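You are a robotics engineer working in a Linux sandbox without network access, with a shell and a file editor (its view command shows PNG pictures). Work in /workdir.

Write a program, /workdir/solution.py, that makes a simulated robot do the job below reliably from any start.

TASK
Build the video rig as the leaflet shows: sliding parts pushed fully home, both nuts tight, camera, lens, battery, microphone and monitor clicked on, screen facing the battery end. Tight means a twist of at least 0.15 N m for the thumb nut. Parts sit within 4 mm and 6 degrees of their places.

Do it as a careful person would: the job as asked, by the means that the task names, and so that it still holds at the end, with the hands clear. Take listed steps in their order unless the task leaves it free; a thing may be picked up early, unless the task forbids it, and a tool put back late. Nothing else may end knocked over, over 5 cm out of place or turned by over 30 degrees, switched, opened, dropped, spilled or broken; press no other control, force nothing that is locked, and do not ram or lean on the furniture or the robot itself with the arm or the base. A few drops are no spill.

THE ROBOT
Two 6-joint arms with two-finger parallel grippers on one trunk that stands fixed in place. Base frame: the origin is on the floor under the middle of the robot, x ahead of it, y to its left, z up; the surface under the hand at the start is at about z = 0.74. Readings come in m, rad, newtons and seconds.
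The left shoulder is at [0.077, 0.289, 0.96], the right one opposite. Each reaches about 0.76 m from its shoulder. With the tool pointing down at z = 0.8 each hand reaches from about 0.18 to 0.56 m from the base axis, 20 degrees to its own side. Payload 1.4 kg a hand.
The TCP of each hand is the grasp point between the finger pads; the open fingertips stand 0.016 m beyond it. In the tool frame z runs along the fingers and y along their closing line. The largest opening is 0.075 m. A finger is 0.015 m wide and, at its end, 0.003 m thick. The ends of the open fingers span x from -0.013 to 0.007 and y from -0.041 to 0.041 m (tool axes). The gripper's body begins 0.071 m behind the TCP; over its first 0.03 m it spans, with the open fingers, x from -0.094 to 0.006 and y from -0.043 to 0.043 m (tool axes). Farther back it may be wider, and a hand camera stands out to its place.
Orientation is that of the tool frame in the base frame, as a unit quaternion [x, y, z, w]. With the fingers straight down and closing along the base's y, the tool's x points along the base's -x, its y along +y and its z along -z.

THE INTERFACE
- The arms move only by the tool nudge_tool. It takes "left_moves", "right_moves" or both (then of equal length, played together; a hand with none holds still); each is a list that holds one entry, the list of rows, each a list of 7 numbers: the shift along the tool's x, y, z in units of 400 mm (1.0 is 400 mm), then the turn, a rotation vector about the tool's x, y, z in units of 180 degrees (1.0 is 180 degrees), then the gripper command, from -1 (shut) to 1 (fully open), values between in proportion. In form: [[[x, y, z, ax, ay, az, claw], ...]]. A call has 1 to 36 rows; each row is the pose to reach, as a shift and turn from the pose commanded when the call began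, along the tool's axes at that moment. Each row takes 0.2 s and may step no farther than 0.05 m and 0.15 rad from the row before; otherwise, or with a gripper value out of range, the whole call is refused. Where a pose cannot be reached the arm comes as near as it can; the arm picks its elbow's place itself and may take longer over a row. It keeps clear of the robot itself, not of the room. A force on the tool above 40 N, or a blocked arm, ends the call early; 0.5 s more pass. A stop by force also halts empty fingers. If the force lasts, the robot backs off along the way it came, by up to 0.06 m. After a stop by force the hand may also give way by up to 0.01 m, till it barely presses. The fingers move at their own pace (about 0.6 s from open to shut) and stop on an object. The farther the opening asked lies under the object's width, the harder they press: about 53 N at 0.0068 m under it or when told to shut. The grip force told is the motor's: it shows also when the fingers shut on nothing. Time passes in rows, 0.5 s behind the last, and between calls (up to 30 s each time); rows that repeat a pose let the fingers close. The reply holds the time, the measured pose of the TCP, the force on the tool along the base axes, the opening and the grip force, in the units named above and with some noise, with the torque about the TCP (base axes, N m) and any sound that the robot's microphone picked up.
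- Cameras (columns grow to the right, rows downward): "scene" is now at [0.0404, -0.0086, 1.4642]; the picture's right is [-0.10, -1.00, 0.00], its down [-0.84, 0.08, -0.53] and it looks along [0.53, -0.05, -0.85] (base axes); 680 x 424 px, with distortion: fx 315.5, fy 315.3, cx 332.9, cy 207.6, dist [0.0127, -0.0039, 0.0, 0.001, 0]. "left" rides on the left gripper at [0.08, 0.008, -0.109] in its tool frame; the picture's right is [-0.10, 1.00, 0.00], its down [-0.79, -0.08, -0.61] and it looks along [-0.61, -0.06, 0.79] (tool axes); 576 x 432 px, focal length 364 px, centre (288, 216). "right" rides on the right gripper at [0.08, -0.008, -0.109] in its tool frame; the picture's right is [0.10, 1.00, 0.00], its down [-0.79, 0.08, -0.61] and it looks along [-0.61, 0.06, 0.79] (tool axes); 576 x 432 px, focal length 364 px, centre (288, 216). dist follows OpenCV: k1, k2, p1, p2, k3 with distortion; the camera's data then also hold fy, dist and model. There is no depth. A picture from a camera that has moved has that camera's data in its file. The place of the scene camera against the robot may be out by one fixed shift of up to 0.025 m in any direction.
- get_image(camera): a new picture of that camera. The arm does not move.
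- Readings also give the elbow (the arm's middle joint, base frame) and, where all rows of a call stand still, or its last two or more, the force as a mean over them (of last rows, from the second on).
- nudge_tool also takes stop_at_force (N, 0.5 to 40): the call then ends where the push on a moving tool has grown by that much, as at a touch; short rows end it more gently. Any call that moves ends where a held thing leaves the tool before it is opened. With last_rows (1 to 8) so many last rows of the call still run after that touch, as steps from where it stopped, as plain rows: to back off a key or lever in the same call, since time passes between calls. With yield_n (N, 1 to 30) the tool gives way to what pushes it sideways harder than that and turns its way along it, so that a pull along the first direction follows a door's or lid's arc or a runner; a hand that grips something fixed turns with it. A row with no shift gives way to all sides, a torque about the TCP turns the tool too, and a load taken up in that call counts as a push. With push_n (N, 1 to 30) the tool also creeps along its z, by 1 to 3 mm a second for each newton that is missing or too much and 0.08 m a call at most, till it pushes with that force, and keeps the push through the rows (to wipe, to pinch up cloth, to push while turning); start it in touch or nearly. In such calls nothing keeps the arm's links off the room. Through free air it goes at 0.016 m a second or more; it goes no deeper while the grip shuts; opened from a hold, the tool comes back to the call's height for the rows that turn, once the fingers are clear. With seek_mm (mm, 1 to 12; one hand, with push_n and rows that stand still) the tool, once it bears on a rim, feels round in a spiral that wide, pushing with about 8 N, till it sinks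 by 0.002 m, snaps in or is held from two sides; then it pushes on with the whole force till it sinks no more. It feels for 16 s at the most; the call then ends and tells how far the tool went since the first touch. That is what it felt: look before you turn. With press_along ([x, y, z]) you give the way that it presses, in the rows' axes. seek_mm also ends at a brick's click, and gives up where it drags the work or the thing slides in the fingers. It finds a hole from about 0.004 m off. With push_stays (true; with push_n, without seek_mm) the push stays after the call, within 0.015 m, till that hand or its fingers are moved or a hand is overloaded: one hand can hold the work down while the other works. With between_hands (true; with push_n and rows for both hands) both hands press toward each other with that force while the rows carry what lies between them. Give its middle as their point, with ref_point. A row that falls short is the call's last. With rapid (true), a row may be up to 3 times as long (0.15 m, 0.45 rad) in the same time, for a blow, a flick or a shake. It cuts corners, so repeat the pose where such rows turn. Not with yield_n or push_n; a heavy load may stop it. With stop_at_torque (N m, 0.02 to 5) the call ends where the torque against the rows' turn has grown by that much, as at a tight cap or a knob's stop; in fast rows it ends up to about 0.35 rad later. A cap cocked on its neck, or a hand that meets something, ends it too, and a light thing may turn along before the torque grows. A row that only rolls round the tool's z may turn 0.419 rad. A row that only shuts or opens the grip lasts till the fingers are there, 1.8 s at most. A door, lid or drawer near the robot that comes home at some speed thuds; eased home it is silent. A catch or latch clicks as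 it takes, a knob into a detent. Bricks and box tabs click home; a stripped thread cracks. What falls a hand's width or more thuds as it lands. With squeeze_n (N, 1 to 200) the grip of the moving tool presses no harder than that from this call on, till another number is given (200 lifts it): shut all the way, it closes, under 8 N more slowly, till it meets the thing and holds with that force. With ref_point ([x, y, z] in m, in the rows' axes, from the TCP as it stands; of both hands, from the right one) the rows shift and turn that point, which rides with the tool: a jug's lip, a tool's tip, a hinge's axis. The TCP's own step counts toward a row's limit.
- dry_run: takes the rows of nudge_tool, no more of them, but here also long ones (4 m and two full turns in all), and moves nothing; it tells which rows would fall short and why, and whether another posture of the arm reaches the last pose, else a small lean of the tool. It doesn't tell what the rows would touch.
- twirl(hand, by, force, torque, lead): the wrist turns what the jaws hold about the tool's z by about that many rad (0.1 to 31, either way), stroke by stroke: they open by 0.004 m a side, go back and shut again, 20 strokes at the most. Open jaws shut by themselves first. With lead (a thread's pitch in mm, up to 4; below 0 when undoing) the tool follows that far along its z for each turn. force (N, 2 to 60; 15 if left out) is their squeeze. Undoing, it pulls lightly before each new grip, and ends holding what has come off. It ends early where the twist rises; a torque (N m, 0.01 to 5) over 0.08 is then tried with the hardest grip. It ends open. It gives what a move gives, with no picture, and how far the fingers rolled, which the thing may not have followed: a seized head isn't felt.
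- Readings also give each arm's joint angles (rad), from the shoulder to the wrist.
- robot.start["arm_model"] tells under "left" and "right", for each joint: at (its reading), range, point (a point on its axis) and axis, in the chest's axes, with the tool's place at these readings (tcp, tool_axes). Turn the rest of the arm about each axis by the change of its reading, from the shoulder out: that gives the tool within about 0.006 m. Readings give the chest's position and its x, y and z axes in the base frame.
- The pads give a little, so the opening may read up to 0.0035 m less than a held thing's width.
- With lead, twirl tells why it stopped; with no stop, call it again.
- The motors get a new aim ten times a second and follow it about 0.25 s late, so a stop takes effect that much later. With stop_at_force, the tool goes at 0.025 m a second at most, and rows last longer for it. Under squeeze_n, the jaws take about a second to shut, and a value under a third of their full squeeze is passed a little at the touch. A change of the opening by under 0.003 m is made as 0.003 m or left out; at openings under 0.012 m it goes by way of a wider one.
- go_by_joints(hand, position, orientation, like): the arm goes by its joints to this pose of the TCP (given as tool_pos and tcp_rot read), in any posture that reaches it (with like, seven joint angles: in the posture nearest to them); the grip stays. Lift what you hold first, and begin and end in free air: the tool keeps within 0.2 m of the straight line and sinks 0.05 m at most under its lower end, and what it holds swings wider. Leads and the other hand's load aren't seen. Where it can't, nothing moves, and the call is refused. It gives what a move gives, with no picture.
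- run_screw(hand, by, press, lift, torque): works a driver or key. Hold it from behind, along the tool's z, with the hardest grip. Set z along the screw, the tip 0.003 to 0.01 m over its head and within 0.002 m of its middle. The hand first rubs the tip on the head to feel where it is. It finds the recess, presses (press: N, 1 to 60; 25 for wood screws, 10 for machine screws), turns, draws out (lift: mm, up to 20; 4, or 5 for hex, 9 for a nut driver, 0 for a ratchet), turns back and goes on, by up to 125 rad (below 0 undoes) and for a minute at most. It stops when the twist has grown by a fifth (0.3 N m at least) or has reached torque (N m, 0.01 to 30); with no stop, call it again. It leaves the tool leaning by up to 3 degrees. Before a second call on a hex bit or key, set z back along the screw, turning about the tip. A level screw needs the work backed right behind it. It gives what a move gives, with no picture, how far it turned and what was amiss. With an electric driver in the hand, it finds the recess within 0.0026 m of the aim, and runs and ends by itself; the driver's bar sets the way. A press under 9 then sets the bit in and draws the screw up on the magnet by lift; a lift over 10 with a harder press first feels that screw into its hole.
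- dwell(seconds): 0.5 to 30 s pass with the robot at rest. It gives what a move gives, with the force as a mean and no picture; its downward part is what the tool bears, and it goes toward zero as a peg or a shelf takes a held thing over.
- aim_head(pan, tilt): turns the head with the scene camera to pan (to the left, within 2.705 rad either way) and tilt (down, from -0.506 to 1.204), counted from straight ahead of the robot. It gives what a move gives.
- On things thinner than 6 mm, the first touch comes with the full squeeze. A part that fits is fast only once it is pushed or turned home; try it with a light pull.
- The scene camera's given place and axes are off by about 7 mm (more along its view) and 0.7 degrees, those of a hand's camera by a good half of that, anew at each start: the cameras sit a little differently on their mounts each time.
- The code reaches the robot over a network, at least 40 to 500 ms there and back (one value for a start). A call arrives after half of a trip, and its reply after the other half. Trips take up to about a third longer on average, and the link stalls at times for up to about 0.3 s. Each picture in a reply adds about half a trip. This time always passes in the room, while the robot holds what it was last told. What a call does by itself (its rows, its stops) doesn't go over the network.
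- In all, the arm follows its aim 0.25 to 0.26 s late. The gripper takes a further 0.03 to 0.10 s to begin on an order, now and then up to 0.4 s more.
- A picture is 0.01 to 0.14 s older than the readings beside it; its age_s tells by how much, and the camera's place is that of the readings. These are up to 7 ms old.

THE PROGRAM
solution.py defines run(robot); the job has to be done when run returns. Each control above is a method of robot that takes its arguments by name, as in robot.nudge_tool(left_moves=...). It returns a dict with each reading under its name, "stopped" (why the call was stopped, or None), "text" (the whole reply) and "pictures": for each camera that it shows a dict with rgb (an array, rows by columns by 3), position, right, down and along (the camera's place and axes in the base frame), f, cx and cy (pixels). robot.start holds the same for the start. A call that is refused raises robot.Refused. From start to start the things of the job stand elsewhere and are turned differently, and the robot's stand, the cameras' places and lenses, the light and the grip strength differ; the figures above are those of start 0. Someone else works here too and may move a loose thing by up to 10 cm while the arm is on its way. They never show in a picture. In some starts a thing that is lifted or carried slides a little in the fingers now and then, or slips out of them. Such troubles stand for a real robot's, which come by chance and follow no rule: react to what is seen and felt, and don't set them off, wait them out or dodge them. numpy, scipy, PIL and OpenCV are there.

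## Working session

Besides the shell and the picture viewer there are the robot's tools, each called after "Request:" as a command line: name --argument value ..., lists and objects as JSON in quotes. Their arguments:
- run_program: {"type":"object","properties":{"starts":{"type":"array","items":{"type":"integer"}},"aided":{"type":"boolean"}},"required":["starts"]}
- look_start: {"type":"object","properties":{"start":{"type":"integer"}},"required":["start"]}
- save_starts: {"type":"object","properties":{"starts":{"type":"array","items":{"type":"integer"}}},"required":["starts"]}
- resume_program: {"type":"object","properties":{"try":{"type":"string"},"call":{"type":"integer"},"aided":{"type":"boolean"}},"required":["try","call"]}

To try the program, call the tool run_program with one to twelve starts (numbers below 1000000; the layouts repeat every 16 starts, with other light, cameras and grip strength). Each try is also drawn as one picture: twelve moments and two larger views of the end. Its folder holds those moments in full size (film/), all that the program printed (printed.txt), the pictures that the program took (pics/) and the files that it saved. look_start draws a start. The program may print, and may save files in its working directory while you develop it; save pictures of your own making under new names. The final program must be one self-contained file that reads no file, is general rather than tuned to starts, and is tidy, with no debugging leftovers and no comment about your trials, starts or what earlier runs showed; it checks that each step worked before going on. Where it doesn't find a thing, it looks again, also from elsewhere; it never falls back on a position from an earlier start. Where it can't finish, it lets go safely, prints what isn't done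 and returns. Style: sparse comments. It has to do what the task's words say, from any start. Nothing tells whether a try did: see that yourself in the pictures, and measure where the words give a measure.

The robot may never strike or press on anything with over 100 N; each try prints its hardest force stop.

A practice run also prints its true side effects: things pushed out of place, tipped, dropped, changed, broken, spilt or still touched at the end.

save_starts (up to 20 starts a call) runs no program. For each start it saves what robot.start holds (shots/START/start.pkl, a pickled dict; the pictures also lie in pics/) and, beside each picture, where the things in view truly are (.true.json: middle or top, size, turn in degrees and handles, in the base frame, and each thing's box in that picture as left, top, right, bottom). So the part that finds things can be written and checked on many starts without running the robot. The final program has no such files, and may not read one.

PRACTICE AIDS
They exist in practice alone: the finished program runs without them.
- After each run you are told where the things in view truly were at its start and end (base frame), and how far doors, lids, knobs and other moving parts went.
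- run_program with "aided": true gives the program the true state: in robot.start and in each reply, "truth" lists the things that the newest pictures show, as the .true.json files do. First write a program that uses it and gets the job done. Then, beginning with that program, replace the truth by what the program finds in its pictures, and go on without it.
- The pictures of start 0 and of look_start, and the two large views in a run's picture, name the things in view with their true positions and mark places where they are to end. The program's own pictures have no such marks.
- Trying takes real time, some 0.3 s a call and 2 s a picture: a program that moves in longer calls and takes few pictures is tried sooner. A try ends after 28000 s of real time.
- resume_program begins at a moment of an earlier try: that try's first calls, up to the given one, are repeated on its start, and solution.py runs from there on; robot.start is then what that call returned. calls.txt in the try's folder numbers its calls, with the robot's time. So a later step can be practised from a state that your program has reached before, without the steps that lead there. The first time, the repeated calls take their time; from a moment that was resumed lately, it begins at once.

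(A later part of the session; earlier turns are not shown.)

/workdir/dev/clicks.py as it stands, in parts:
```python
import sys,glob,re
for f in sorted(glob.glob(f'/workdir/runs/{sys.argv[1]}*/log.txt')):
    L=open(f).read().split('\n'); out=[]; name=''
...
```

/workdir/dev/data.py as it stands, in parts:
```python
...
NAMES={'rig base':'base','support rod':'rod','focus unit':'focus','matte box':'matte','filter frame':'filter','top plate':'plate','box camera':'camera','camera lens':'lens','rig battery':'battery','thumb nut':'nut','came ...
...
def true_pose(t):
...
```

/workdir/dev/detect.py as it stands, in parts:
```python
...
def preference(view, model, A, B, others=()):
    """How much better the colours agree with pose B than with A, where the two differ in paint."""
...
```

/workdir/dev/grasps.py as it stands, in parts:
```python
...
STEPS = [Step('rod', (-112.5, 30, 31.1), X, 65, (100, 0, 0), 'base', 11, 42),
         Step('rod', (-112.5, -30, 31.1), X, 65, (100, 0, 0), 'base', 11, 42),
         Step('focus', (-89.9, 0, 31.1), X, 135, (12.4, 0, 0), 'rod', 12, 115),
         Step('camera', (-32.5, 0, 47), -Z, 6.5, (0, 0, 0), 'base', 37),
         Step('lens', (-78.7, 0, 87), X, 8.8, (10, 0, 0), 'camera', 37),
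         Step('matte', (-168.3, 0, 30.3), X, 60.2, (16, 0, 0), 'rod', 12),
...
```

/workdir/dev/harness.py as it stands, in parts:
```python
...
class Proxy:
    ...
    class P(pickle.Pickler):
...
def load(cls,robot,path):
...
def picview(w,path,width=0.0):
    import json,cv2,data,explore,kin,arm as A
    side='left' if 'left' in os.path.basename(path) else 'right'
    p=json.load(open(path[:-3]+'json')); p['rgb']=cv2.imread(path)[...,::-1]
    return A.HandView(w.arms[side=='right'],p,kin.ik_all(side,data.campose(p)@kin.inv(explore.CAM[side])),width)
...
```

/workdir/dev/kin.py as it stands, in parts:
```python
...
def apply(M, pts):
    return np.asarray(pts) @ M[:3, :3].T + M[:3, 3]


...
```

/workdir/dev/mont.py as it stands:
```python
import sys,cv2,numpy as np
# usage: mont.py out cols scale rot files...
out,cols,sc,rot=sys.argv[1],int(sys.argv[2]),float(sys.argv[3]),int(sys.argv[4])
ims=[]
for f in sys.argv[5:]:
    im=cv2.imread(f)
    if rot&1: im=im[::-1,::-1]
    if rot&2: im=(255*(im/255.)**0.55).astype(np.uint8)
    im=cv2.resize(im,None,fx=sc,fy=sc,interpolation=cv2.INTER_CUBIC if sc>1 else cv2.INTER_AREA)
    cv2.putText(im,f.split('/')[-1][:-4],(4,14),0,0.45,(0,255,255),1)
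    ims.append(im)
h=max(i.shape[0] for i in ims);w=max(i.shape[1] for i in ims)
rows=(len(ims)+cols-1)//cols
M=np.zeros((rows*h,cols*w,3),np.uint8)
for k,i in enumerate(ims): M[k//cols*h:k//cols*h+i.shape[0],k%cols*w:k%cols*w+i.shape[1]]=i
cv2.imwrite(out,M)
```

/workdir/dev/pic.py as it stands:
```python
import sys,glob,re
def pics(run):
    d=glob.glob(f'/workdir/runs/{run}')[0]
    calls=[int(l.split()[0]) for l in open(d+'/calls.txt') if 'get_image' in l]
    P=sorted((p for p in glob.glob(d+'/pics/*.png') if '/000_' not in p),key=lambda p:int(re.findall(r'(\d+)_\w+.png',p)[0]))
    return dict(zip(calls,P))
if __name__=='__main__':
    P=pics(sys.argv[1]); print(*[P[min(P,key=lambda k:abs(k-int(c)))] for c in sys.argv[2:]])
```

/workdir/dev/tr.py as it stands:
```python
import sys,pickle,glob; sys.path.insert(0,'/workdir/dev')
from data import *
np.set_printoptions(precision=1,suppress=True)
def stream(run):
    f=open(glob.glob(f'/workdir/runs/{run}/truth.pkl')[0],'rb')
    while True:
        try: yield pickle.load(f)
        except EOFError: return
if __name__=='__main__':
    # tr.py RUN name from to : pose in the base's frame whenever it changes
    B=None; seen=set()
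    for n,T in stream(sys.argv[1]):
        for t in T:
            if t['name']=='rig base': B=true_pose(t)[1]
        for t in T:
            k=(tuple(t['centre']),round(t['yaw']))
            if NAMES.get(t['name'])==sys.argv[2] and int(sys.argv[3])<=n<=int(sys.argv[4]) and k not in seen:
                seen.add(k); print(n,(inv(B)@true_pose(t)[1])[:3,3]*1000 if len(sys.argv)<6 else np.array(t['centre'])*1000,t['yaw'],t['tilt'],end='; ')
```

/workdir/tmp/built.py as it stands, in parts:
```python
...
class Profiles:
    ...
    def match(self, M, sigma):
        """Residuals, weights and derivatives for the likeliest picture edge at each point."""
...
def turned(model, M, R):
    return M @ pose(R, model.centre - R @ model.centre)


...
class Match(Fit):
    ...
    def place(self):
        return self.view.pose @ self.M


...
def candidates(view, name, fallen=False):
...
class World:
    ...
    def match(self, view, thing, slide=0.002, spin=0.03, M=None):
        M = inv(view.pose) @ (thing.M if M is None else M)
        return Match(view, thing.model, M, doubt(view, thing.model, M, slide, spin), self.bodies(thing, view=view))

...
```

```bash
cd /workdir/dev; export OMP_NUM_THREADS=1 OPENBLAS_NUM_THREADS=1; awk '$1>=362 && $1<=440' ../runs/040_start73/log.txt | grep -v "\[ov\| push \| rig \| host " | cut -c1-120; python tr.py 040_start73 matte 360 432 x; echo; awk '$1>=470 && $1<=560' ../runs/040_start73/log.txt | grep -v "\[ov\| push \| rig \| host \|TROUBLE the grip" | cut -c1-120; python mont.py /workdir/tmp/m.png 4 0.8 3 $(python pic.py 040_start73 368 383 485 497)
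```

```text
364   fitted lens 0.69 0.99 1.00 depth 8.6 of 8.8 [ 0.7  0.3  1.  -0.   5.6 -6.9]
364 DONE lens real 1262 cpu 94 mem 365 sim 769
364 matte left 4.5 [478.7 521.5 753. ] 15
368   see matte 0.74 1.00 [-0.6 -3.  -1.3 -7.3  2.7  4.3] [-0.099]
374   grip matte 46.0 40.0 [-1.5  2.4  3.9]
376 TROUBLE the grip on the matte failed
377 matte left 4.5 [419. 550. 753.] 45
381   see matte 0.47 0.68 [-3.7  1.4 -0.3 -0.1  4.9 96.9] [-0.112]
383   see matte 0.50 0.69 [-4.9  0.8 -0.6  0.5  8.8 96. ] [-0.1]
386   grip matte 43.8 40.0 [0.2 0.7 0.1]
388 TROUBLE the grip on the matte failed
389 matte left 4.7 [419. 550. 753.] 30
392   see matte 0.16 0.71 [-10.1  -3.   -1.1  12.3  -3.6 392.6] [-0.065]
392 TROUBLE the matte is not where it was
399   found matte [715.6 373.9 794.5] was [699.3 372.3 794.5] [0. 0. 1.]
399 matte left 6.0 [419. 550. 753.] 45
402   see matte 0.49 0.66 [-2.3 -0.4 -0.6  3.4  8.3  4.4] [-0.123]
407   grip matte 44.2 40.0 [0.6 0.5 0.7]
409 TROUBLE the grip on the matte failed
410 matte left 7.5 [419. 550. 753.] 45
413   see matte 0.45 0.68 [-10.5   8.1  -0.5  -2.9   1.8 366.7] [-0.047]
415   see matte 0.47 0.69 [-1.  -0.2 -0.2  5.9  7.9 -1.7] [-0.09]
418   grip matte 43.6 40.0 [-0.2  0.2 -0.6]
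420 TROUBLE the grip on the matte failed
421 matte left 1.7 [419. 550. 753.] 45
424   see matte 0.24 0.88 [ -6.7  14.8  -4.5  -8.2 -19.4 308.7] [-0.059]
426   see matte 0.51 0.82 [-5.7 -8.1 -0.1  3.4  5.1 49.2] [-0.05]
428   see matte 0.54 0.93 [ 1.6  2.2  0.4  3.7  6.5 -4.9] [-0.034]
432   grip matte 39.2 40.0 [ 0.4  0.3 -0.3]
433   weight 0.9
434   hold matte 0.70/1.00 0.77/1.00 0.78/1.00 169 [-0.5 -0.1  1.3  5.6 -3.7 -3.7]
436   hold matte 0.65/0.97 0.70/0.96 0.70/0.94 169 [-0.6 -0.1  1.3  5.3 -0.4 -4.4]
439   down [-0.2 -1.9  1.1 -3.8 -0.3 -4.1]
360 [699. 367. 794.] -152.0 0; 374 [701. 367. 795.] -147.0 1; 375 [702. 368. 794.] -147.0 0; 386 [713. 369. 795.] -127.0 2; 387 [714. 370. 794.] -127.0 0; 407 [725. 372. 795.] -106.0 1; 408 [725. 373. 794.] -106.0 0; 418 [733. 379. 795.] -85.0 3; 419 [733. 382. 794.] -85.0 0; 432 [733. 381. 795.] -86.0 1; 
474   fitted matte 0.84 0.99 0.96 depth 57.6 of 60.2 [-2.5 -0.6 -2.1 -8.2 -2.1  1.6]
474   overlook left 0.3 39
476   fitted matte 0.79 0.99 1.00 depth 59.3 of 60.2 [  1.9  -1.8  -2.6 -15.2 -27.8  10.4]
476 DONE matte real 1476 cpu 103 mem 365 sim 980
476 battery right 1.9 [ 310. -440.  740.] 45
480   see battery 0.69 1.00 [ 3.3 -2.9  1.2  4.8 -9.3  0.2] [0.027, 0.039, 0.018]
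480 TROUBLE the battery lies the other way round
481 battery right 2.9 [ 321.5 -302.7  756. ] 0
484   see battery 0.35 1.00 [ -5.7  -0.6   1.  -12.5   8.8   6.4] [-0.013, -0.019, -0.007]
488   grip battery 59.6 56.0 [-0.9  1.   0.2]
491 battery right 2.9 [ 321.5 -302.7  756. ] 0
494   see battery 0.38 1.00 [-5.6 -0.4 -0.8  7.7  6.6  3.9] [-0.013, -0.022, 0.004]
496   see battery 0.38 1.00 [-4.7  0.7 -1.1  4.4  4.5  5.5] [-0.014, -0.022, 0.0]
500   grip battery 59.6 56.0 [-0.8 -0.3  0. ]
503 battery right 3.0 [ 321.5 -302.7  756. ] 15
506   see battery 0.35 1.00 [ -0.8  -1.4   4.3 -12.7  -3.8   1. ] [-0.008, -0.015, 0.03]
512   grip battery 59.6 56.0 [0.1 0.2 1. ]
515 battery right 3.0 [ 321.5 -302.7  756. ] 15
518   see battery 0.42 1.00 [-4.9 -1.1 -1.1 -1.9 10.1  3.9] [-0.001, -0.024, 0.027]
522   grip battery 59.6 56.0 [ 0.9 -0.  -0.4]
525 battery right 3.1 [ 321.5 -302.7  756. ] 0
528   see battery 0.34 1.00 [ -3.2   1.1  -0.   -6.3   4.6 -11. ] [-0.002, 0.002, 0.019]
531   grip battery 55.6 60.0 [ 0.2  0.4 -0.9]
532   weight 3.2
533   hold battery 0.23/0.79 0.27/0.83 0.32/0.89 207 [  0.4   0.2  -1.9   2.8 -11.8  -2.3]
533   SLIP [ 6.1 -1.4 -9.4 -0.1 44.5 -9.5]
535   hold battery 0.35/0.89 0.32/0.91 0.48/0.83 199 [-0.  -0.  -0.1 -2.4  0.7 -4.8]
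535   SLIP [ -5.3  -1.3   5.8   4.2 -35.8  -0.4]
538   down [-3.4  0.8 -0.4  1.1  2.2  2.9]
542   see battery 0.34 1.00 [ -6.6   0.4   0.9 -15.1   3.4 -20.5] [-0.003, -0.005, 0.006]
542 battery left 2.3 [535. 235. 740.] 45
547   see battery 0.36 1.00 [ -2.5 -10.  -14.1  -4.8  21.8   4.8] [-0.028, -0.048, 0.073]
547 TROUBLE the battery lies the other way round
548 battery right 3.0 [ 321.5 -467.7  756. ] 15
552   see battery 0.81 1.00 [  1.9 -11.2   5.3   9.4  -5.4  -6.1] [0.0, -0.002, -0.001]
554   see battery 0.82 1.00 [ 1.4  0.5 -0.1 -0.2 -2.2 -0.4] [-0.002, -0.003, -0.002]
558   grip battery 55.6 56.0 [0.4 0.7 1.1]
559   weight 2.9
560   hold battery 0.76/0.86 0.76/0.86 0.76/0.86 138 [ 0.1 -0.1 -0.1 -0.4 -2.7 -0.5]
```

View /workdir/tmp/m.png

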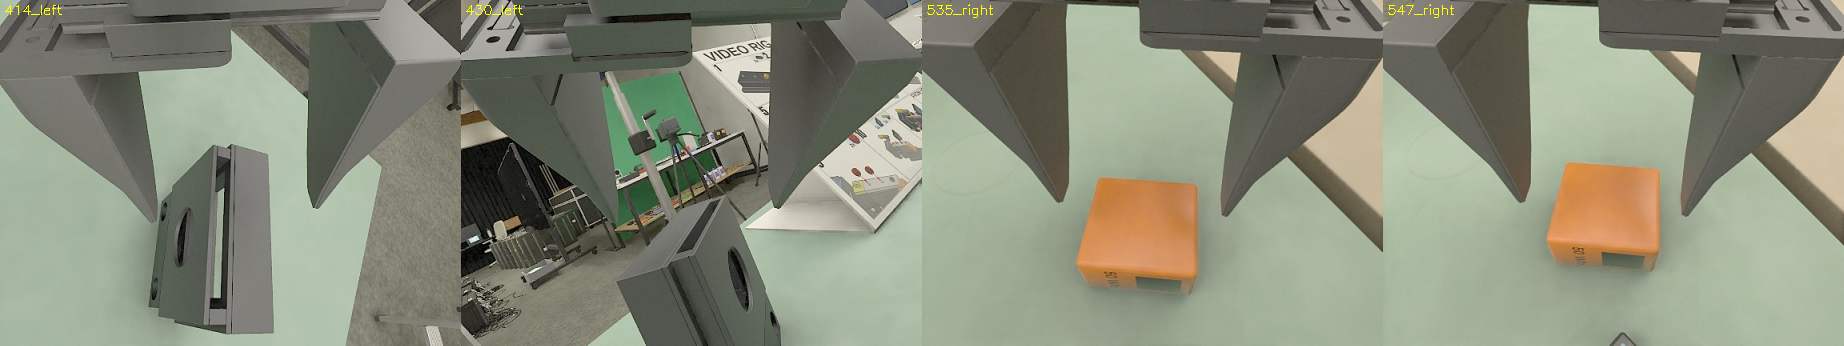

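```bash
cd /workdir/dev; sed -n 1,215p world.py
```

```text
from arm import *
from detect import *

PLAIN = ('base', 'full rod rest', 'full filter rest', 'plate', 'focus', 'battery', 'mic')
KINDS = PLAIN + ('camera', 'full lens rest', 'matte', 'monitor', 'nut', 'nut')
# Turns about a part's middle that leave it looking much the same.
TWINS = {'camera': [rz(PI)], 'battery': [rx(PI), rx(QUARTER), rx(-QUARTER)], 'matte': [rz(PI)], 'lens': [rz(PI)]}


def yaw_of(M):
    return np.arctan2(M[1, 0] - M[0, 1], M[0, 0] + M[1, 1])


def turned(model, M, R):
    return M @ pose(R, model.centre - R @ model.centre)


def doubt(view, model, M, slide, spin, shift=0.0025, turn=0.012):
    """Covariance of a pose in a view: the camera's own, and the thing's sliding and spinning on the table."""
    A, up = adjoint(inv(M)), M[:3, :3].T @ view.up
    spinning = np.r_[np.cross(model.centre, up), up]
    cov = A @ spread(shift, turn) @ A.T + spin ** 2 * np.outer(spinning, spinning)
    cov[:3, :3] += slide ** 2 * (np.eye(3) - np.outer(up, up))
    return cov


class Match(Fit):
    """A fit, with how much of the thing shows and how well edges and colours agree."""

    def __init__(self, view, model, M, cov, others=(), wide=True):
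        super().__init__(view, model, M, cov, others, wide)
        self.view = view
        self.shown, self.colours, surroundings = agreement(view, model, self.M, others)
        self.quality = self.score * self.colours * (0.5 + 0.5 * surroundings)

    @property
    def place(self):
        return self.view.pose @ self.M


class Spot:
    """Where a thing lies on the table, with its sightings there."""

    def __init__(self, model, M, stance):
        self.P = self.first = on_table(*apply(M, model.centre)[:2], yaw_of(M @ inv(stance)))
        self.stance, self.sightings = stance, []

    @property
    def M(self):
        return self.P @ self.stance

    def add(self, match):
        view, A = match.view, adjoint(inv(match.M))
        K = np.linalg.inv(np.eye(6) + match.info @ A @ spread(0.0015, 0.008) @ A.T)
        self.sightings.append((view.arm, view.read, view.arm.mount @ match.M, K @ match.info, K @ match.pull))


def adjust(arms, spots, rounds=2, tolerance=3.0):
    """Fits the arms' joint errors and the spots to all sightings."""
    spots = [s for s in spots if s.sightings]
    firmness = np.r_[np.tile(1 / ERROR_SPREAD ** 2, 2), np.tile([400, 400, 50], len(spots))]
    for _ in range(rounds):
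        H, g = np.diag(firmness), np.zeros(len(firmness))
        for arm, k in zip(arms, (slice(0, 12), slice(12, 24))):
            g[k] = H[k, k] @ (USUAL_ERRORS - arm.errors) - arm.tip_firmness @ arm.errors
            H[k, k] += arm.tip_firmness
        for i, spot in enumerate(spots):
            B = adjoint(inv(spot.stance))[:, [0, 1, 5]]
            g[26 + 3 * i] = firmness[26] * yaw_of(inv(spot.P) @ spot.first)
            for arm, read, seen, W, pull in spot.sightings:
                M = arm.at(read + arm.error_at(read)) @ seen
                J = arm.sensitivity(read, M[:3, 3])
                A, off = np.hstack([-(M[:3, :3].T @ J.reshape(2, 3, 12)).reshape(6, 12), B]), twist_between(M, spot.M)
                k = np.r_[12 * arms.index(arm) + np.arange(12), 24 + 3 * i + np.arange(3)]
                weight = 1 / (1 + off @ W @ off / tolerance ** 2)
                H[np.ix_(k, k)] += weight * A.T @ W @ A
                g[k] += weight * A.T @ (pull - W @ off)
        step = np.linalg.solve(H, g)
        for arm, change in zip(arms, step[:24].reshape(2, 12)):
            arm.errors = arm.errors + change
        for spot, (x, y, yaw) in zip(spots, step[24:].reshape(-1, 3)):
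            spot.P = spot.P @ pose(rz(yaw), (x, y, 0))


class Thing:
    """A part or a rest. It rides on a carrier: a spot, a hand or the base."""

    def __init__(self, name):
        self.name, self.model, self.carrier, self.offset = name, MODELS[name], None, np.eye(4)
        self.failed, self.visited = [], []
        self.astray = self.elusive = self.trusted = self.stuck = self.fast = False

    def ride(self, carrier, offset=np.eye(4)):
        self.carrier, self.offset, self.astray = carrier, offset, False

    @property
    def known(self):
        return self.carrier.known if isinstance(self.carrier, Thing) else self.carrier is not None

    @property
    def M(self):
        return self.carrier.M @ self.offset

    @property
    def centre(self):
        return apply(self.M, self.model.centre)

    @property
    def lying(self):
        return isinstance(self.carrier, Spot)

    @property
    def loose(self):
        return self.lying and self.name != 'base'

    @property
    def portable(self):
        cradled = self.name in ('rod', 'filter') and self.centre[2] > TABLE + 0.015
        return self.loose and self.name not in CRADLED and not cradled and not self.stuck


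@functools.lru_cache(400)
def candidates(view, name, fallen=False):
    model, found = MODELS[name], []
    for _, k, P in rough_poses(view, name, range(len(STANCES[name] if fallen else USUAL[name]))):
        M = inv(view.pose) @ P @ STANCES[name][k]
        found.append(Match(view, model, M, doubt(view, model, M, 0.003, 0.14, 0.006, 0.035)))
        found[-1].stance = STANCES[name][k]
    return [m for m in found if m.shown > 0.4 and m.quality > 0.2]


class World:
    """What is known of the things and of the arms' errors."""

    def __init__(self, robot):
        self.robot, self.arms, self.done = robot, [Arm(robot, side) for side in SIDE], {}
        self.things, self.spots, self.table, self.leaflet = [], [], np.zeros((1, 3)), on_table(0.55, 0.05, 0)

    def all(self, name):
        return [t for t in self.things if t.name == name]

    @property
    def base(self):
        return self.all('base')[0]

    def bodies(self, *without, view=None):
        frame = inv(view.pose) if view else np.eye(4)
        bodies = [(t.model, frame @ t.M) for t in self.things if t not in without and t.known]
        return bodies + [(STAND, frame)] * bool(view)

    def lay(self, thing, M, stance=None):
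        if stance is None:
            stance = max(STANCES[thing.name], key=lambda S: M[2, :3] @ S[2, :3] - abs(M[2, 3] - TABLE - S[2, 3]))
        self.spots.append(Spot(thing.model, M, stance))
        thing.ride(self.spots[-1])

    def match(self, view, thing, slide=0.002, spin=0.03, M=None):
        M = inv(view.pose) @ (thing.M if M is None else M)
        return Match(view, thing.model, M, doubt(view, thing.model, M, slide, spin), self.bodies(thing, view=view))

    def matches(self, views, thing, M=None):
        centre = apply(thing.M if M is None else M, thing.model.centre)
        found = []
        for view in views:
            c = apply(inv(view.pose), centre)
            if 0.03 < c[2] < 0.7 and view.inside(view.project(c), -0.5 * thing.model.radius * view.f / c[2]):
                found.append(self.match(view, thing, 0.003, 0.05, M))
        return [m for m in found if m.shown > 0.25]

    def gone(self, thing, views):
        """Whether these views show that a thing is no longer in its place."""
        looks = [agreement(v, thing.model, inv(v.pose) @ thing.M, self.bodies(thing, view=v))[:2] + (v,) for v in views
                 if 0.08 < apply(inv(v.pose), thing.centre)[2] < 0.55]
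        looks = [(colours, view) for shown, colours, view in looks if shown > 0.55]
        if not looks or max(colours for colours, _ in looks) > 0.6:
            return False
        matches = [self.match(view, thing, 0.006, 0.08) for _, view in looks]
        return all(m.quality < 0.22 and m.shown > 0.4 for m in matches)

    def best_twin(self, thing, matches, lead=0.0):
        """The turn of a thing that its looks speak for, if not the one assumed."""
        def vote(m, R):
            if thing.name == 'matte':
                return (self.match(m.view, thing, 0.005, 0.08, turned(thing.model, m.place, R)).quality - m.quality) / 5
            return preference(m.view, thing.model, m.M, turned(thing.model, m.M, R), self.bodies(thing, view=m.view))

        votes = [(sum(vote(m, R) for m in matches), R) for R in TWINS.get(thing.name, [])]
        most, R = max(votes, key=lambda v: v[0], default=(0, None))
        return R if most > lead else None

    def slots(self, thing):
        """The free places for a thing on its rest."""
        return [M for rest in self.all(thing.name + ' rest') if rest.known for _, place in CRADLED[rest.name]
                for M in (rest.M @ pose(rz(yaw)) @ shift(*np.array(place) / 1000) for yaw in (0, PI))
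                if body_distance(skin_balls(thing.model, M), self.bodies(thing, rest)) > 0.005]

    def find(self, thing, views, last=None):
        """Looks for a thing anywhere in these views, and lays it where it is found. It may have a last known spot."""
        model, bodies, guesses, best, most = thing.model, self.bodies(thing), [], None, 0.08
        for m in sorted((m for v in views for m in candidates(v, thing.name, bool(last))), key=lambda m: -m.quality):
            spot = Spot(model, m.place, m.stance)
            core = np.array([(*apply(spot.M, model.centre), 0.008), (*spot.P[:3, 3], 0.002)])
            free = body_distance(skin_balls(model, spot.M), bodies) > -0.004 and body_distance(core, bodies) > 0
            near = [gap(spot.P, g.P) for g in guesses if g.stance is spot.stance]
            if free and len(guesses) < 6 and not any(d < 0.02 and (a < 0.3 or thing.name == 'nut') for d, a in near):
                guesses.append(spot)
        if last:
            guesses += [last] + [Spot(model, M, STANCES[thing.name][-1]) for M in self.slots(thing)]
        for spot in guesses:
            matches = self.matches(views, thing, spot.M)
            support = sum(m.shown * (m.quality - 0.28) for m in matches)
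            if support > most:
                best, most = (spot, matches), support
        if not best:
            return False
```

```bash
cd /workdir/dev; export OMP_NUM_THREADS=1 OPENBLAS_NUM_THREADS=1; sed -n 215,235p world.py; grep -n "def preference" -A22 vision.py; cat > /workdir/tmp/b.py <<'E'
import sys; sys.path.insert(0,'/workdir/dev')
from harness import *
from job import *
from pic import pics
import re
ims=[]
for d in sorted(glob.glob('/workdir/runs/040*')):
    run=d.split('/')[-1]; P=pics(run)
    c=[int(l.split()[0]) for l in open(d+'/log.txt') if 'see battery' in l]
    print(P.get(c[0]),end=' ')
E
python mont.py /workdir/tmp/m.png 4 0.75 3 $(python /workdir/tmp/b.py)
```

```text
            return False
        spot, matches = best
        R = self.best_twin(thing, matches)
        self.lay(thing, spot.M if R is None else turned(model, spot.M, R))
        for m in matches if R is None else self.matches(views, thing):
            if m.quality > 0.3:
                thing.carrier.add(m)
        adjust(self.arms, self.spots)
        return True

    def calibrate(self, views):
        """A first fit of the arms' errors, on the things that are hard to mistake."""
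        spots = []
        for name in PLAIN:
            found = [max(c, key=lambda m: m.quality) for c in (candidates(v, name) for v in views) if c]
            if found:
                best = max(found, key=lambda m: m.quality)
                spots.append(Spot(MODELS[name], best.place, best.stance))
                for m in found:
                    d, a = gap(m.place, best.place)
                    if m.quality > 0.35 and d < 0.12 and a < 0.5:
```

View /workdir/tmp/m.png

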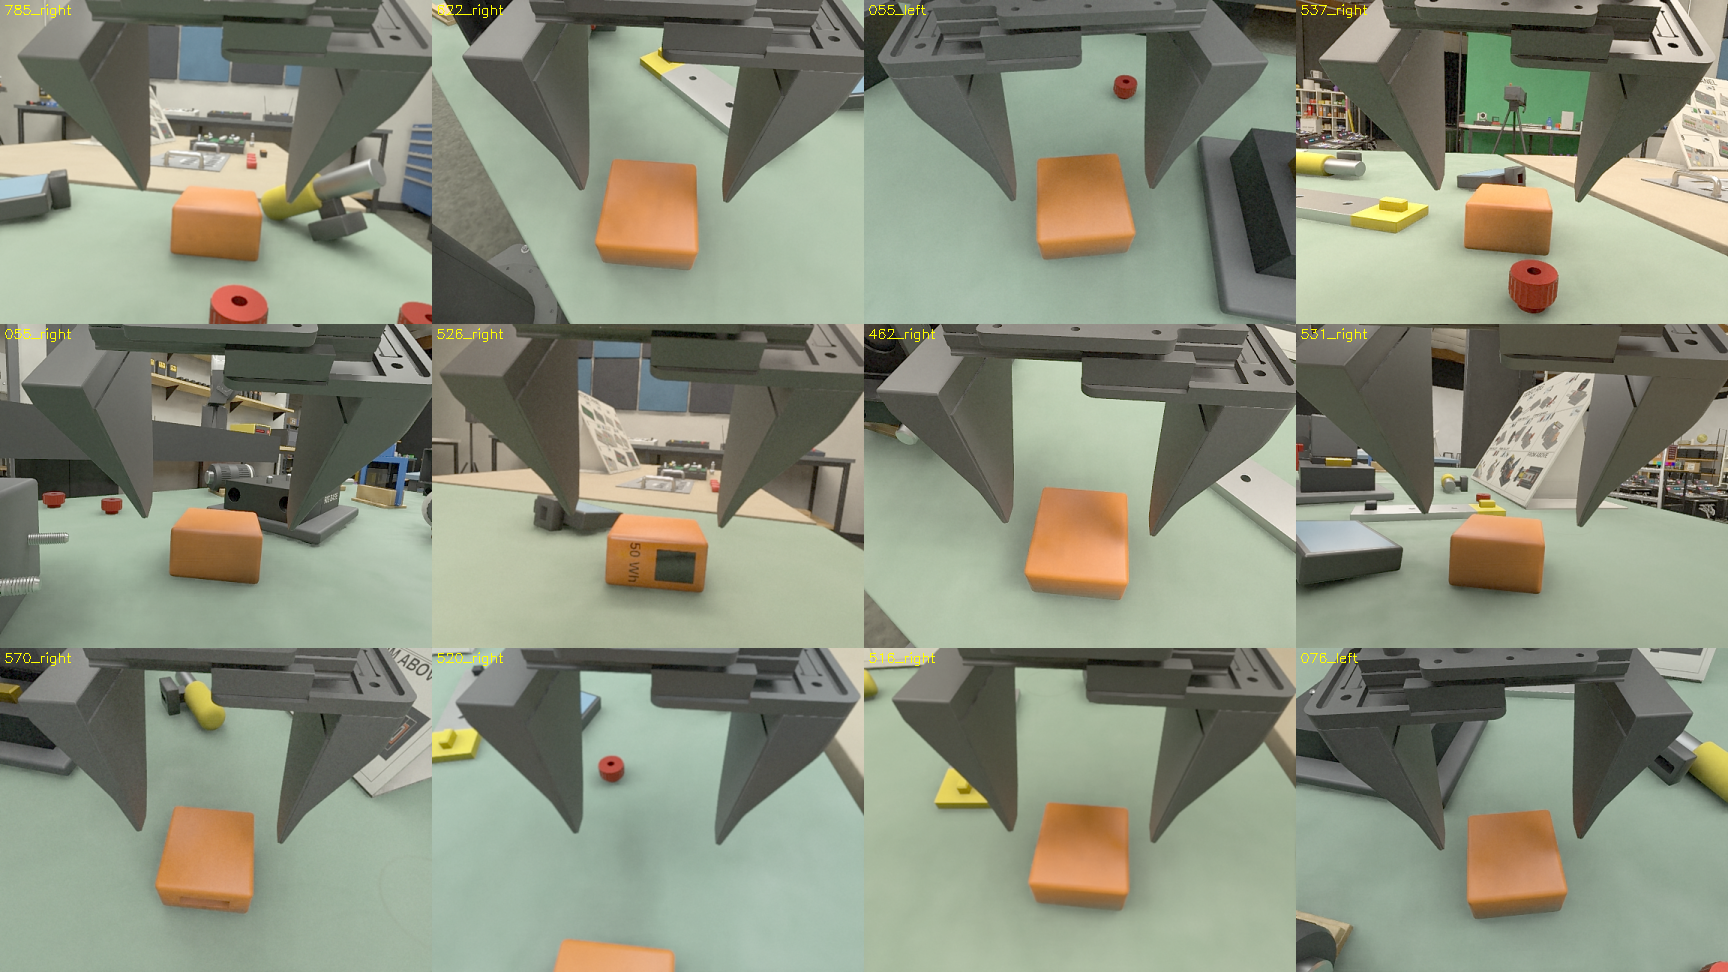

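```bash
cd /workdir/dev; export OMP_NUM_THREADS=1 OPENBLAS_NUM_THREADS=1; grep -n "def preference" -A22 detect.py; cat > /workdir/tmp/b.py <<'E'
import sys; sys.path.insert(0,'/workdir/dev')
from harness import *
from job import *
from pic import pics
for d in sorted(glob.glob('/workdir/runs/040*')):
    run=d.split('/')[-1]; P=pics(run)
    w=load(Builder,None,d+'/ck_00survey.pkl'); t=w.all('battery')[0]; w.things=[t]
    c=[int(l.split()[0]) for l in open(d+'/log.txt') if 'see battery' in l]
    for k in c[:3 if run[-2:] not in ('71','73','69') else 5]:
        v=picview(w,P[k],0.074); C=candidates(v,'battery',True)
        if not C: continue
        m=max(C,key=lambda m:m.quality); w.lay(t,m.place); m=w.match(v,t,0.005,0.08,m.place)
        print(run[-2:],k,'%.2f'%m.quality,*['%.2f/%.3f'%(w.match(v,t,0.005,0.08,turned(t.model,m.place,R)).quality-m.quality,preference(v,t.model,m.M,turned(t.model,m.M,R),[])) for R in TWINS['battery']],'up' if m.place[2,2]>.7 else '')
E
python /workdir/tmp/b.py
```

```text
132:def preference(view, model, A, B, others=()):
133-    """How much better the colours agree with pose B than with A, where the two differ in paint."""
134-    uv = patch_of(view, model, A, 70)
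135-    uv = uv[view.inside(uv)]
136-    if not len(uv):
137-        return 0.0
138-    a, b = (view.cast(uv, [(model, M), *others]) for M in (A, B))
139-    i = np.flatnonzero((a[1] == 0) & (b[1] == 0) & (a[4] != b[4]) & (view.block_depth(uv) > a[0]))
140-    if not len(i):
141-        return 0.0
142-    seen = np.log(view.sample(view.soft, uv[i]) + 8)
143-    off = [np.minimum(np.abs(seen - np.log(r[5][i] + 8)).mean(1), 0.8) for r in (a, b)]
144-    return np.sum(off[0] - off[1]) / np.sum(a[1] == 0)
64 729 0.58 -0.11/-0.056 -0.32/-0.042 -0.32/-0.068 
64 744 0.65 -0.13/-0.083 -0.40/-0.119 -0.38/-0.120 up
64 748 0.68 -0.13/-0.060 -0.39/-0.060 -0.39/-0.062 up
67 571 0.28 -0.03/-0.004 0.33/0.013 0.26/-0.004 
67 585 0.68 -0.12/-0.019 -0.40/-0.023 -0.35/-0.023 
67 589 0.53 0.13/0.050 -0.28/-0.008 -0.24/0.004 
68 43 0.46 0.12/0.022 -0.13/-0.003 -0.14/-0.001 
68 58 0.66 -0.13/-0.019 -0.34/-0.021 -0.36/-0.021 
68 395 0.64 -0.13/-0.020 -0.35/-0.033 -0.35/-0.003 
69 488 0.71 -0.14/-0.004 -0.38/-0.028 -0.38/0.038 
69 492 0.63 -0.20/-0.022 -0.41/-0.013 -0.38/0.004 
69 502 0.74 -0.14/0.008 -0.45/-0.011 -0.41/0.041 
69 506 0.66 -0.22/-0.029 -0.43/-0.022 -0.40/-0.004 
69 516 0.73 -0.12/-0.017 -0.43/-0.014 -0.41/-0.021 
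70 42 0.57 0.14/0.038 -0.26/0.017 -0.26/0.007 
70 58 0.67 -0.13/-0.087 -0.41/-0.119 -0.42/-0.121 up
70 665 0.68 -0.13/-0.033 -0.34/-0.022 -0.34/-0.022 up
71 476 0.61 -0.27/-0.099 -0.36/-0.066 -0.22/-0.061 
71 480 0.74 -0.14/0.030 -0.44/0.026 -0.48/0.042 
71 484 0.63 -0.25/-0.024 -0.37/0.001 -0.41/-0.015 
71 495 0.62 -0.11/-0.014 -0.29/-0.014 -0.29/-0.014 
71 510 0.29 -0.06/0.000 0.18/0.003 0.28/0.023 
72 414 0.37 -0.01/-0.005 0.27/0.008 0.18/-0.006 
72 429 0.67 -0.12/-0.018 -0.35/-0.021 -0.44/-0.021 
72 432 0.66 -0.13/-0.044 -0.41/-0.026 -0.41/-0.048 
73 480 0.67 -0.13/0.027 -0.40/0.038 -0.44/0.017 
73 484 0.57 -0.21/-0.021 -0.33/-0.003 -0.29/-0.017 
73 494 0.62 -0.22/-0.037 -0.35/-0.033 -0.35/-0.017 
73 496 0.63 -0.23/-0.032 -0.39/-0.028 -0.35/-0.011 
73 506 0.69 -0.22/-0.065 -0.36/-0.046 -0.43/-0.050 
75 519 0.71 -0.09/-0.018 -0.34/-0.019 -0.35/-0.021 
75 533 0.73 -0.09/-0.020 -0.34/-0.022 -0.42/-0.021 
75 537 0.63 -0.13/-0.043 -0.35/-0.030 -0.36/-0.052 
76 479 0.74 -0.27/-0.003 -0.32/-0.003 -0.43/-0.003 
76 489 0.73 -0.24/-0.005 -0.47/-0.004 -0.33/-0.003 
77 465 0.61 -0.10/-0.016 -0.40/-0.017 -0.38/-0.013 
77 479 0.61 -0.11/-0.020 -0.32/-0.025 -0.33/-0.023 
77 482 0.48 0.12/0.046 -0.23/0.017 -0.22/-0.017 
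78 60 0.35 -0.03/0.002 0.26/0.004 0.19/-0.006 
78 80 0.39 0.03/-0.001 -0.18/-0.026 -0.20/-0.031 
78 96 0.43 0.03/0.006 -0.20/-0.020 -0.27/-0.023 
```

```bash
cd /workdir/dev; grep "see battery" ../runs/040_start75/log.txt | head -2; grep "see battery" ../runs/040_start68/log.txt | head -2; cat ../runs/040*/log.txt | grep " see " | awk '{q=$4; if (q<0.36) print $3,$4,$5}' | sort | tr '\n' ';'; echo; awk '$1>=425 && $1<=436' ../runs/040_start78/log.txt | grep -v "\[ov"| cut -c1-150;  grep -B8 "hand does not get to the camera" ../runs/040_start70/log.txt | grep -v "\[ov"| cut -c1-150; grep -B14 "camera does not go on" ../runs/040_start67/log.txt | cut -c1-110;  grep -B3 -A3 "TROUBLE.*would meet" ../runs/040_start67/log.txt | cut -c1-150; grep -h TROUBLE ../runs/040*/log.txt | cut -d' ' -f3-12 | sort | uniq -c | sort -rn
```

```text
519   see battery 0.62 1.00 [1.7 1.6 0.9 1.9 6.  5.1] [0.018, -0.002, -0.003]
533   see battery 0.64 1.00 [0.9 0.3 0.1 2.1 5.  6.2] [0.021, -0.0, -0.001]
43   see battery 0.58 1.00 [-0.6  1.9 -5.5  4.3  6.2 -0.8] [-0.022, -0.024, -0.025]
58   see battery 0.66 1.00 [ 2.8  0.7  1.5 -3.1 -7.3  6.5] [-0.019, -0.021, -0.021]
battery 0.00 1.00;battery 0.01 1.00;battery 0.22 1.00;battery 0.22 1.00;battery 0.22 1.00;battery 0.26 1.00;battery 0.34 1.00;battery 0.34 1.00;battery 0.35 1.00;battery 0.35 1.00;camera 0.02 1.00;camera 0.11 1.00;camera 0.14 1.00;filter 0.01 0.87;filter 0.01 0.92;lens 0.28 0.73;lens 0.30 0.72;matte 0.16 0.71;matte 0.24 0.88;monitor 0.32 1.00;monitor 0.35 1.00;
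426   found lens [194.9  47.2 770. ] was [190.1  46.  770. ] [0. 0. 1.]
426 lens left 7.1 [371.5 490.  764.2] 15
429   see lens 0.49 0.79 [  4.7  -4.6   2.9  -6.6  16.2 -15.5] [-0.002]
431   see lens 0.52 0.73 [  2.8  -3.1   2.9  -6.   23.  -10.1] [0.001]
433 TEXT  row 3 (row 3: the arm would meet the robot's body; short by 0.01 m and 0.0 rad) 12
433 TROUBLE the left arm would meet the robot's body
434 lens left 7.2 [371.5 490.  764.2] 30
384   overlook left 0.33 44
386   rig 0.77 0.93 630 [  6.6  -1.3   3.9   3.2 -19.4  -0.3] 1
386   fitted focus 0.83 0.93 0.79 depth 135.0 of 135.0 [ 0.   0.6 -0.7  3.4 -6.4  2.2]
386 camera left 3.9 [473.3 -39.6 785. ] 45
390   see camera 0.71 1.00 [ 0.6  4.9 -4.1 13.8  8.1 -7.9] [-0.056]
393   see camera 0.69 1.00 [ 0.1  5.  -1.9 13.8  2.9 -6.7] [-0.056]
402 TROUBLE the hand does not get to the camera
357     [ov27]
359   push 5.0 3 [-1.  -0.  -5.9] [23.   1.1 -0.1] [ 0.2  1.5 -1.3]
360   push -5.0 0 [ 0.2 -0.3 -1.1] [24.5 -0.  -0.2] [ 0.9  5.8 -5.8]
366   push 0.0 2.3 [1.4 1.2 0.7] [-6.9 -3.2  3.9] [ 1.  11.2 -5.3]
367   push 5.0 3 [-0.2  0.3 -2.9] [-2.4  2.6  5.5] [ 0.2 -1.  -2.2]
368   push 5.0 6 [-0.8  0.5 -4.1] [ 2.1  8.8 -3.4] [-0.8 -3.1  2.5]
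369   push -5.0 0 [ 0.4  1.5 -1.1] [ 3.8  5.1 -2.7] [-0.7 -3.5 -7.5]
375   push 0.0 2.3 [-1.3 -3.1  3.2] [-9.3  3.3 -0.5] [ 1.7  4.2 -1. ]
376   push 5.0 3 [-1.7 -3.4  2.9] [-6.7  4.2 -2.6] [-0.7 -3.6  3. ]
377   push -5.0 0 [-0.7 -2.2  3.9] [-2.4  2.2 -1.5] [ 0.4  3.6 -6.1]
383   push 0.0 2.3 [0.3 7.4 3.2] [1.2 0.1 3.7] [ 0.2  9.6 -2. ]
384   push 5.0 3 [0.3 6.4 3.2] [1.7 2.2 3.5] [-1.3 -3.8  3.1]
385   push -5.0 0 [0.8 7.  5.3] [4.7 1.6 4.1] [-0.4 -2.3 -5.2]
386   push -12.0 -2 [ 2.6  0.6 16.3] [-0.7 -9.5  2.1] [ 1.2  2.7 -5.3]
386 TROUBLE the camera does not go on
1333   fitted matte 0.67 0.84 0.95 depth 60.7 of 60.2 [  0.6   0.2  -0.7   1.3 -17.5  -1. ]
1333     [ov89]
1334 TEXT  row 2 (row 2: the arm would meet the robot's body; short by 0.01 m and 0.0 rad) 11
1334 TROUBLE the right arm would meet the robot's body
1335 push on matte right 0.0 [ 0.4  0.  -0.9] [-0.  1. -0.]
1339   rig 0.64 0.76 253 [ 0.4 -2.2  3.5  0.5 -8.4 -8.7] 1
1339   fitted matte 0.71 0.88 0.85 depth 60.9 of 60.2 [  0.2  -0.6  -1.2   1.7 -10.6   1.2]
      6 the mic does not click
      6 the battery lies the other way round
      5 the battery is not where it was
      4 the grip on the matte failed
      4 the grip on the battery failed
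      4 the focus is not home
      3 the right arm stopped in row 8 (right hand): the
      3 the nut is not where it was
      3 the nut is not fast
      3 the camera is not where it was
      2 the left arm stopped in row 7 (left hand): the
      2 the filter is not where it was
      2 the camera lies the other way round
      1 there is no way to take the nut
      1 there is no way to take the lens
      1 the rod is not where it was
      1 the right arm would meet the robot's body
      1 the right arm stopped in row 7 (right hand): the
      1 the right arm stopped in row 6 (right hand): the
      1 the right arm stopped in row 5 (right hand): the
      1 the right arm stopped in row 11 (right hand): the
      1 the right arm cannot reach
      1 the nut is nowhere to be seen
      1 the mic does not get down
      1 the matte is not where it was
      1 the left arm would meet the robot's body
      1 the left arm stopped in row 8 (left hand): the
      1 the left arm stopped in row 15 (left hand): the
      1 the left arm stopped in row 10 (left hand): the
      1 the hand does not get to the camera
      1 the hand does not get to the battery
      1 the filter is nowhere to be seen
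      1 the camera does not go on
      1 the battery does not get down
```

```bash
cd /workdir/dev; export OMP_NUM_THREADS=1 OPENBLAS_NUM_THREADS=1; cat > /workdir/tmp/c.py <<'E'
import sys; sys.path.insert(0,'/workdir/dev')
from tr import *
from grasps import STEPS
for d in sorted(glob.glob(f'/workdir/runs/{sys.argv[1]}*')):
    run=d.split('/')[-1]; out={}
    for n,T in stream(run):
        b=[t for t in T if t['name']=='rig base']
        if not b: continue
        B=true_pose(b[0])[1]
        for t in T:
            for i,s in enumerate(STEPS):
                if NAMES.get(t['name'])==s.name:
                    e=(apply(inv(B),t['centre'])-apply(s.place,MODELS[s.name].centre))*1000
                    if np.abs(e).max()<15: out.setdefault(i,[]).append([*e,(t['yaw']-b[0]['yaw']+90)%180-90,t['tilt']])
    print(run[-2:],' | '.join(STEPS[i].name[:3]+' '+' '.join('%.0f'%x for x in np.mean(out[i][-4:],0)+0.0).replace('-0','0') for i in (3,8,11,12) if i in out))
E
python /workdir/tmp/c.py 040
```

```text
64 cam 0 0 0 -1 0 | pla 0 0 0 -1 0 | mic 1 2 0 0 0 | mon 1 -1 0 -1 0
67 cam 1 0 0 0 0 | pla 0 -1 0 0 0 | mic -1 0 0 0 0 | mon 0 -1 0 0 0
68 cam 0 0 0 0 0 | pla 0 0 0 0 0 | mic 0 0 0 0 0 | mon 0 -1 0 0 0
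69 cam 0 0 0 0 0 | pla 0 0 0 -3 0 | mic 0 4 0 -4 0 | mon 0 -2 0 -1 0
70 cam 1 1 0 0 0 | pla 1 1 0 0 0 | mic 1 1 0 0 0 | mon 1 0 0 0 0
71 cam -1 0 0 0 0
72 cam 0 0 0 0 0 | pla -1 0 0 1 0 | mic -1 -2 0 2 0 | mon -1 1 0 1 0
73 cam 1 0 0 0 0 | pla 1 0 0 0 0 | mic 1 0 0 -1 0 | mon 1 -1 0 0 0
75 cam 1 1 0 -1 0 | pla 1 0 0 -1 0
76 cam 0 -1 0 0 0 | pla 1 -1 0 -1 0 | mic 0 0 0 -1 0 | mon 1 -2 0 -1 0
77 cam 0 -1 0 0 0 | pla 0 0 0 -1 0 | mic 0 1 1 -1 0 | mon 0 -1 0 -1 0
78 cam 1 0 0 0 0 | pla 1 0 0 -2 0 | mic 0 3 0 -3 0 | mon 0 -2 0 -2 0
```

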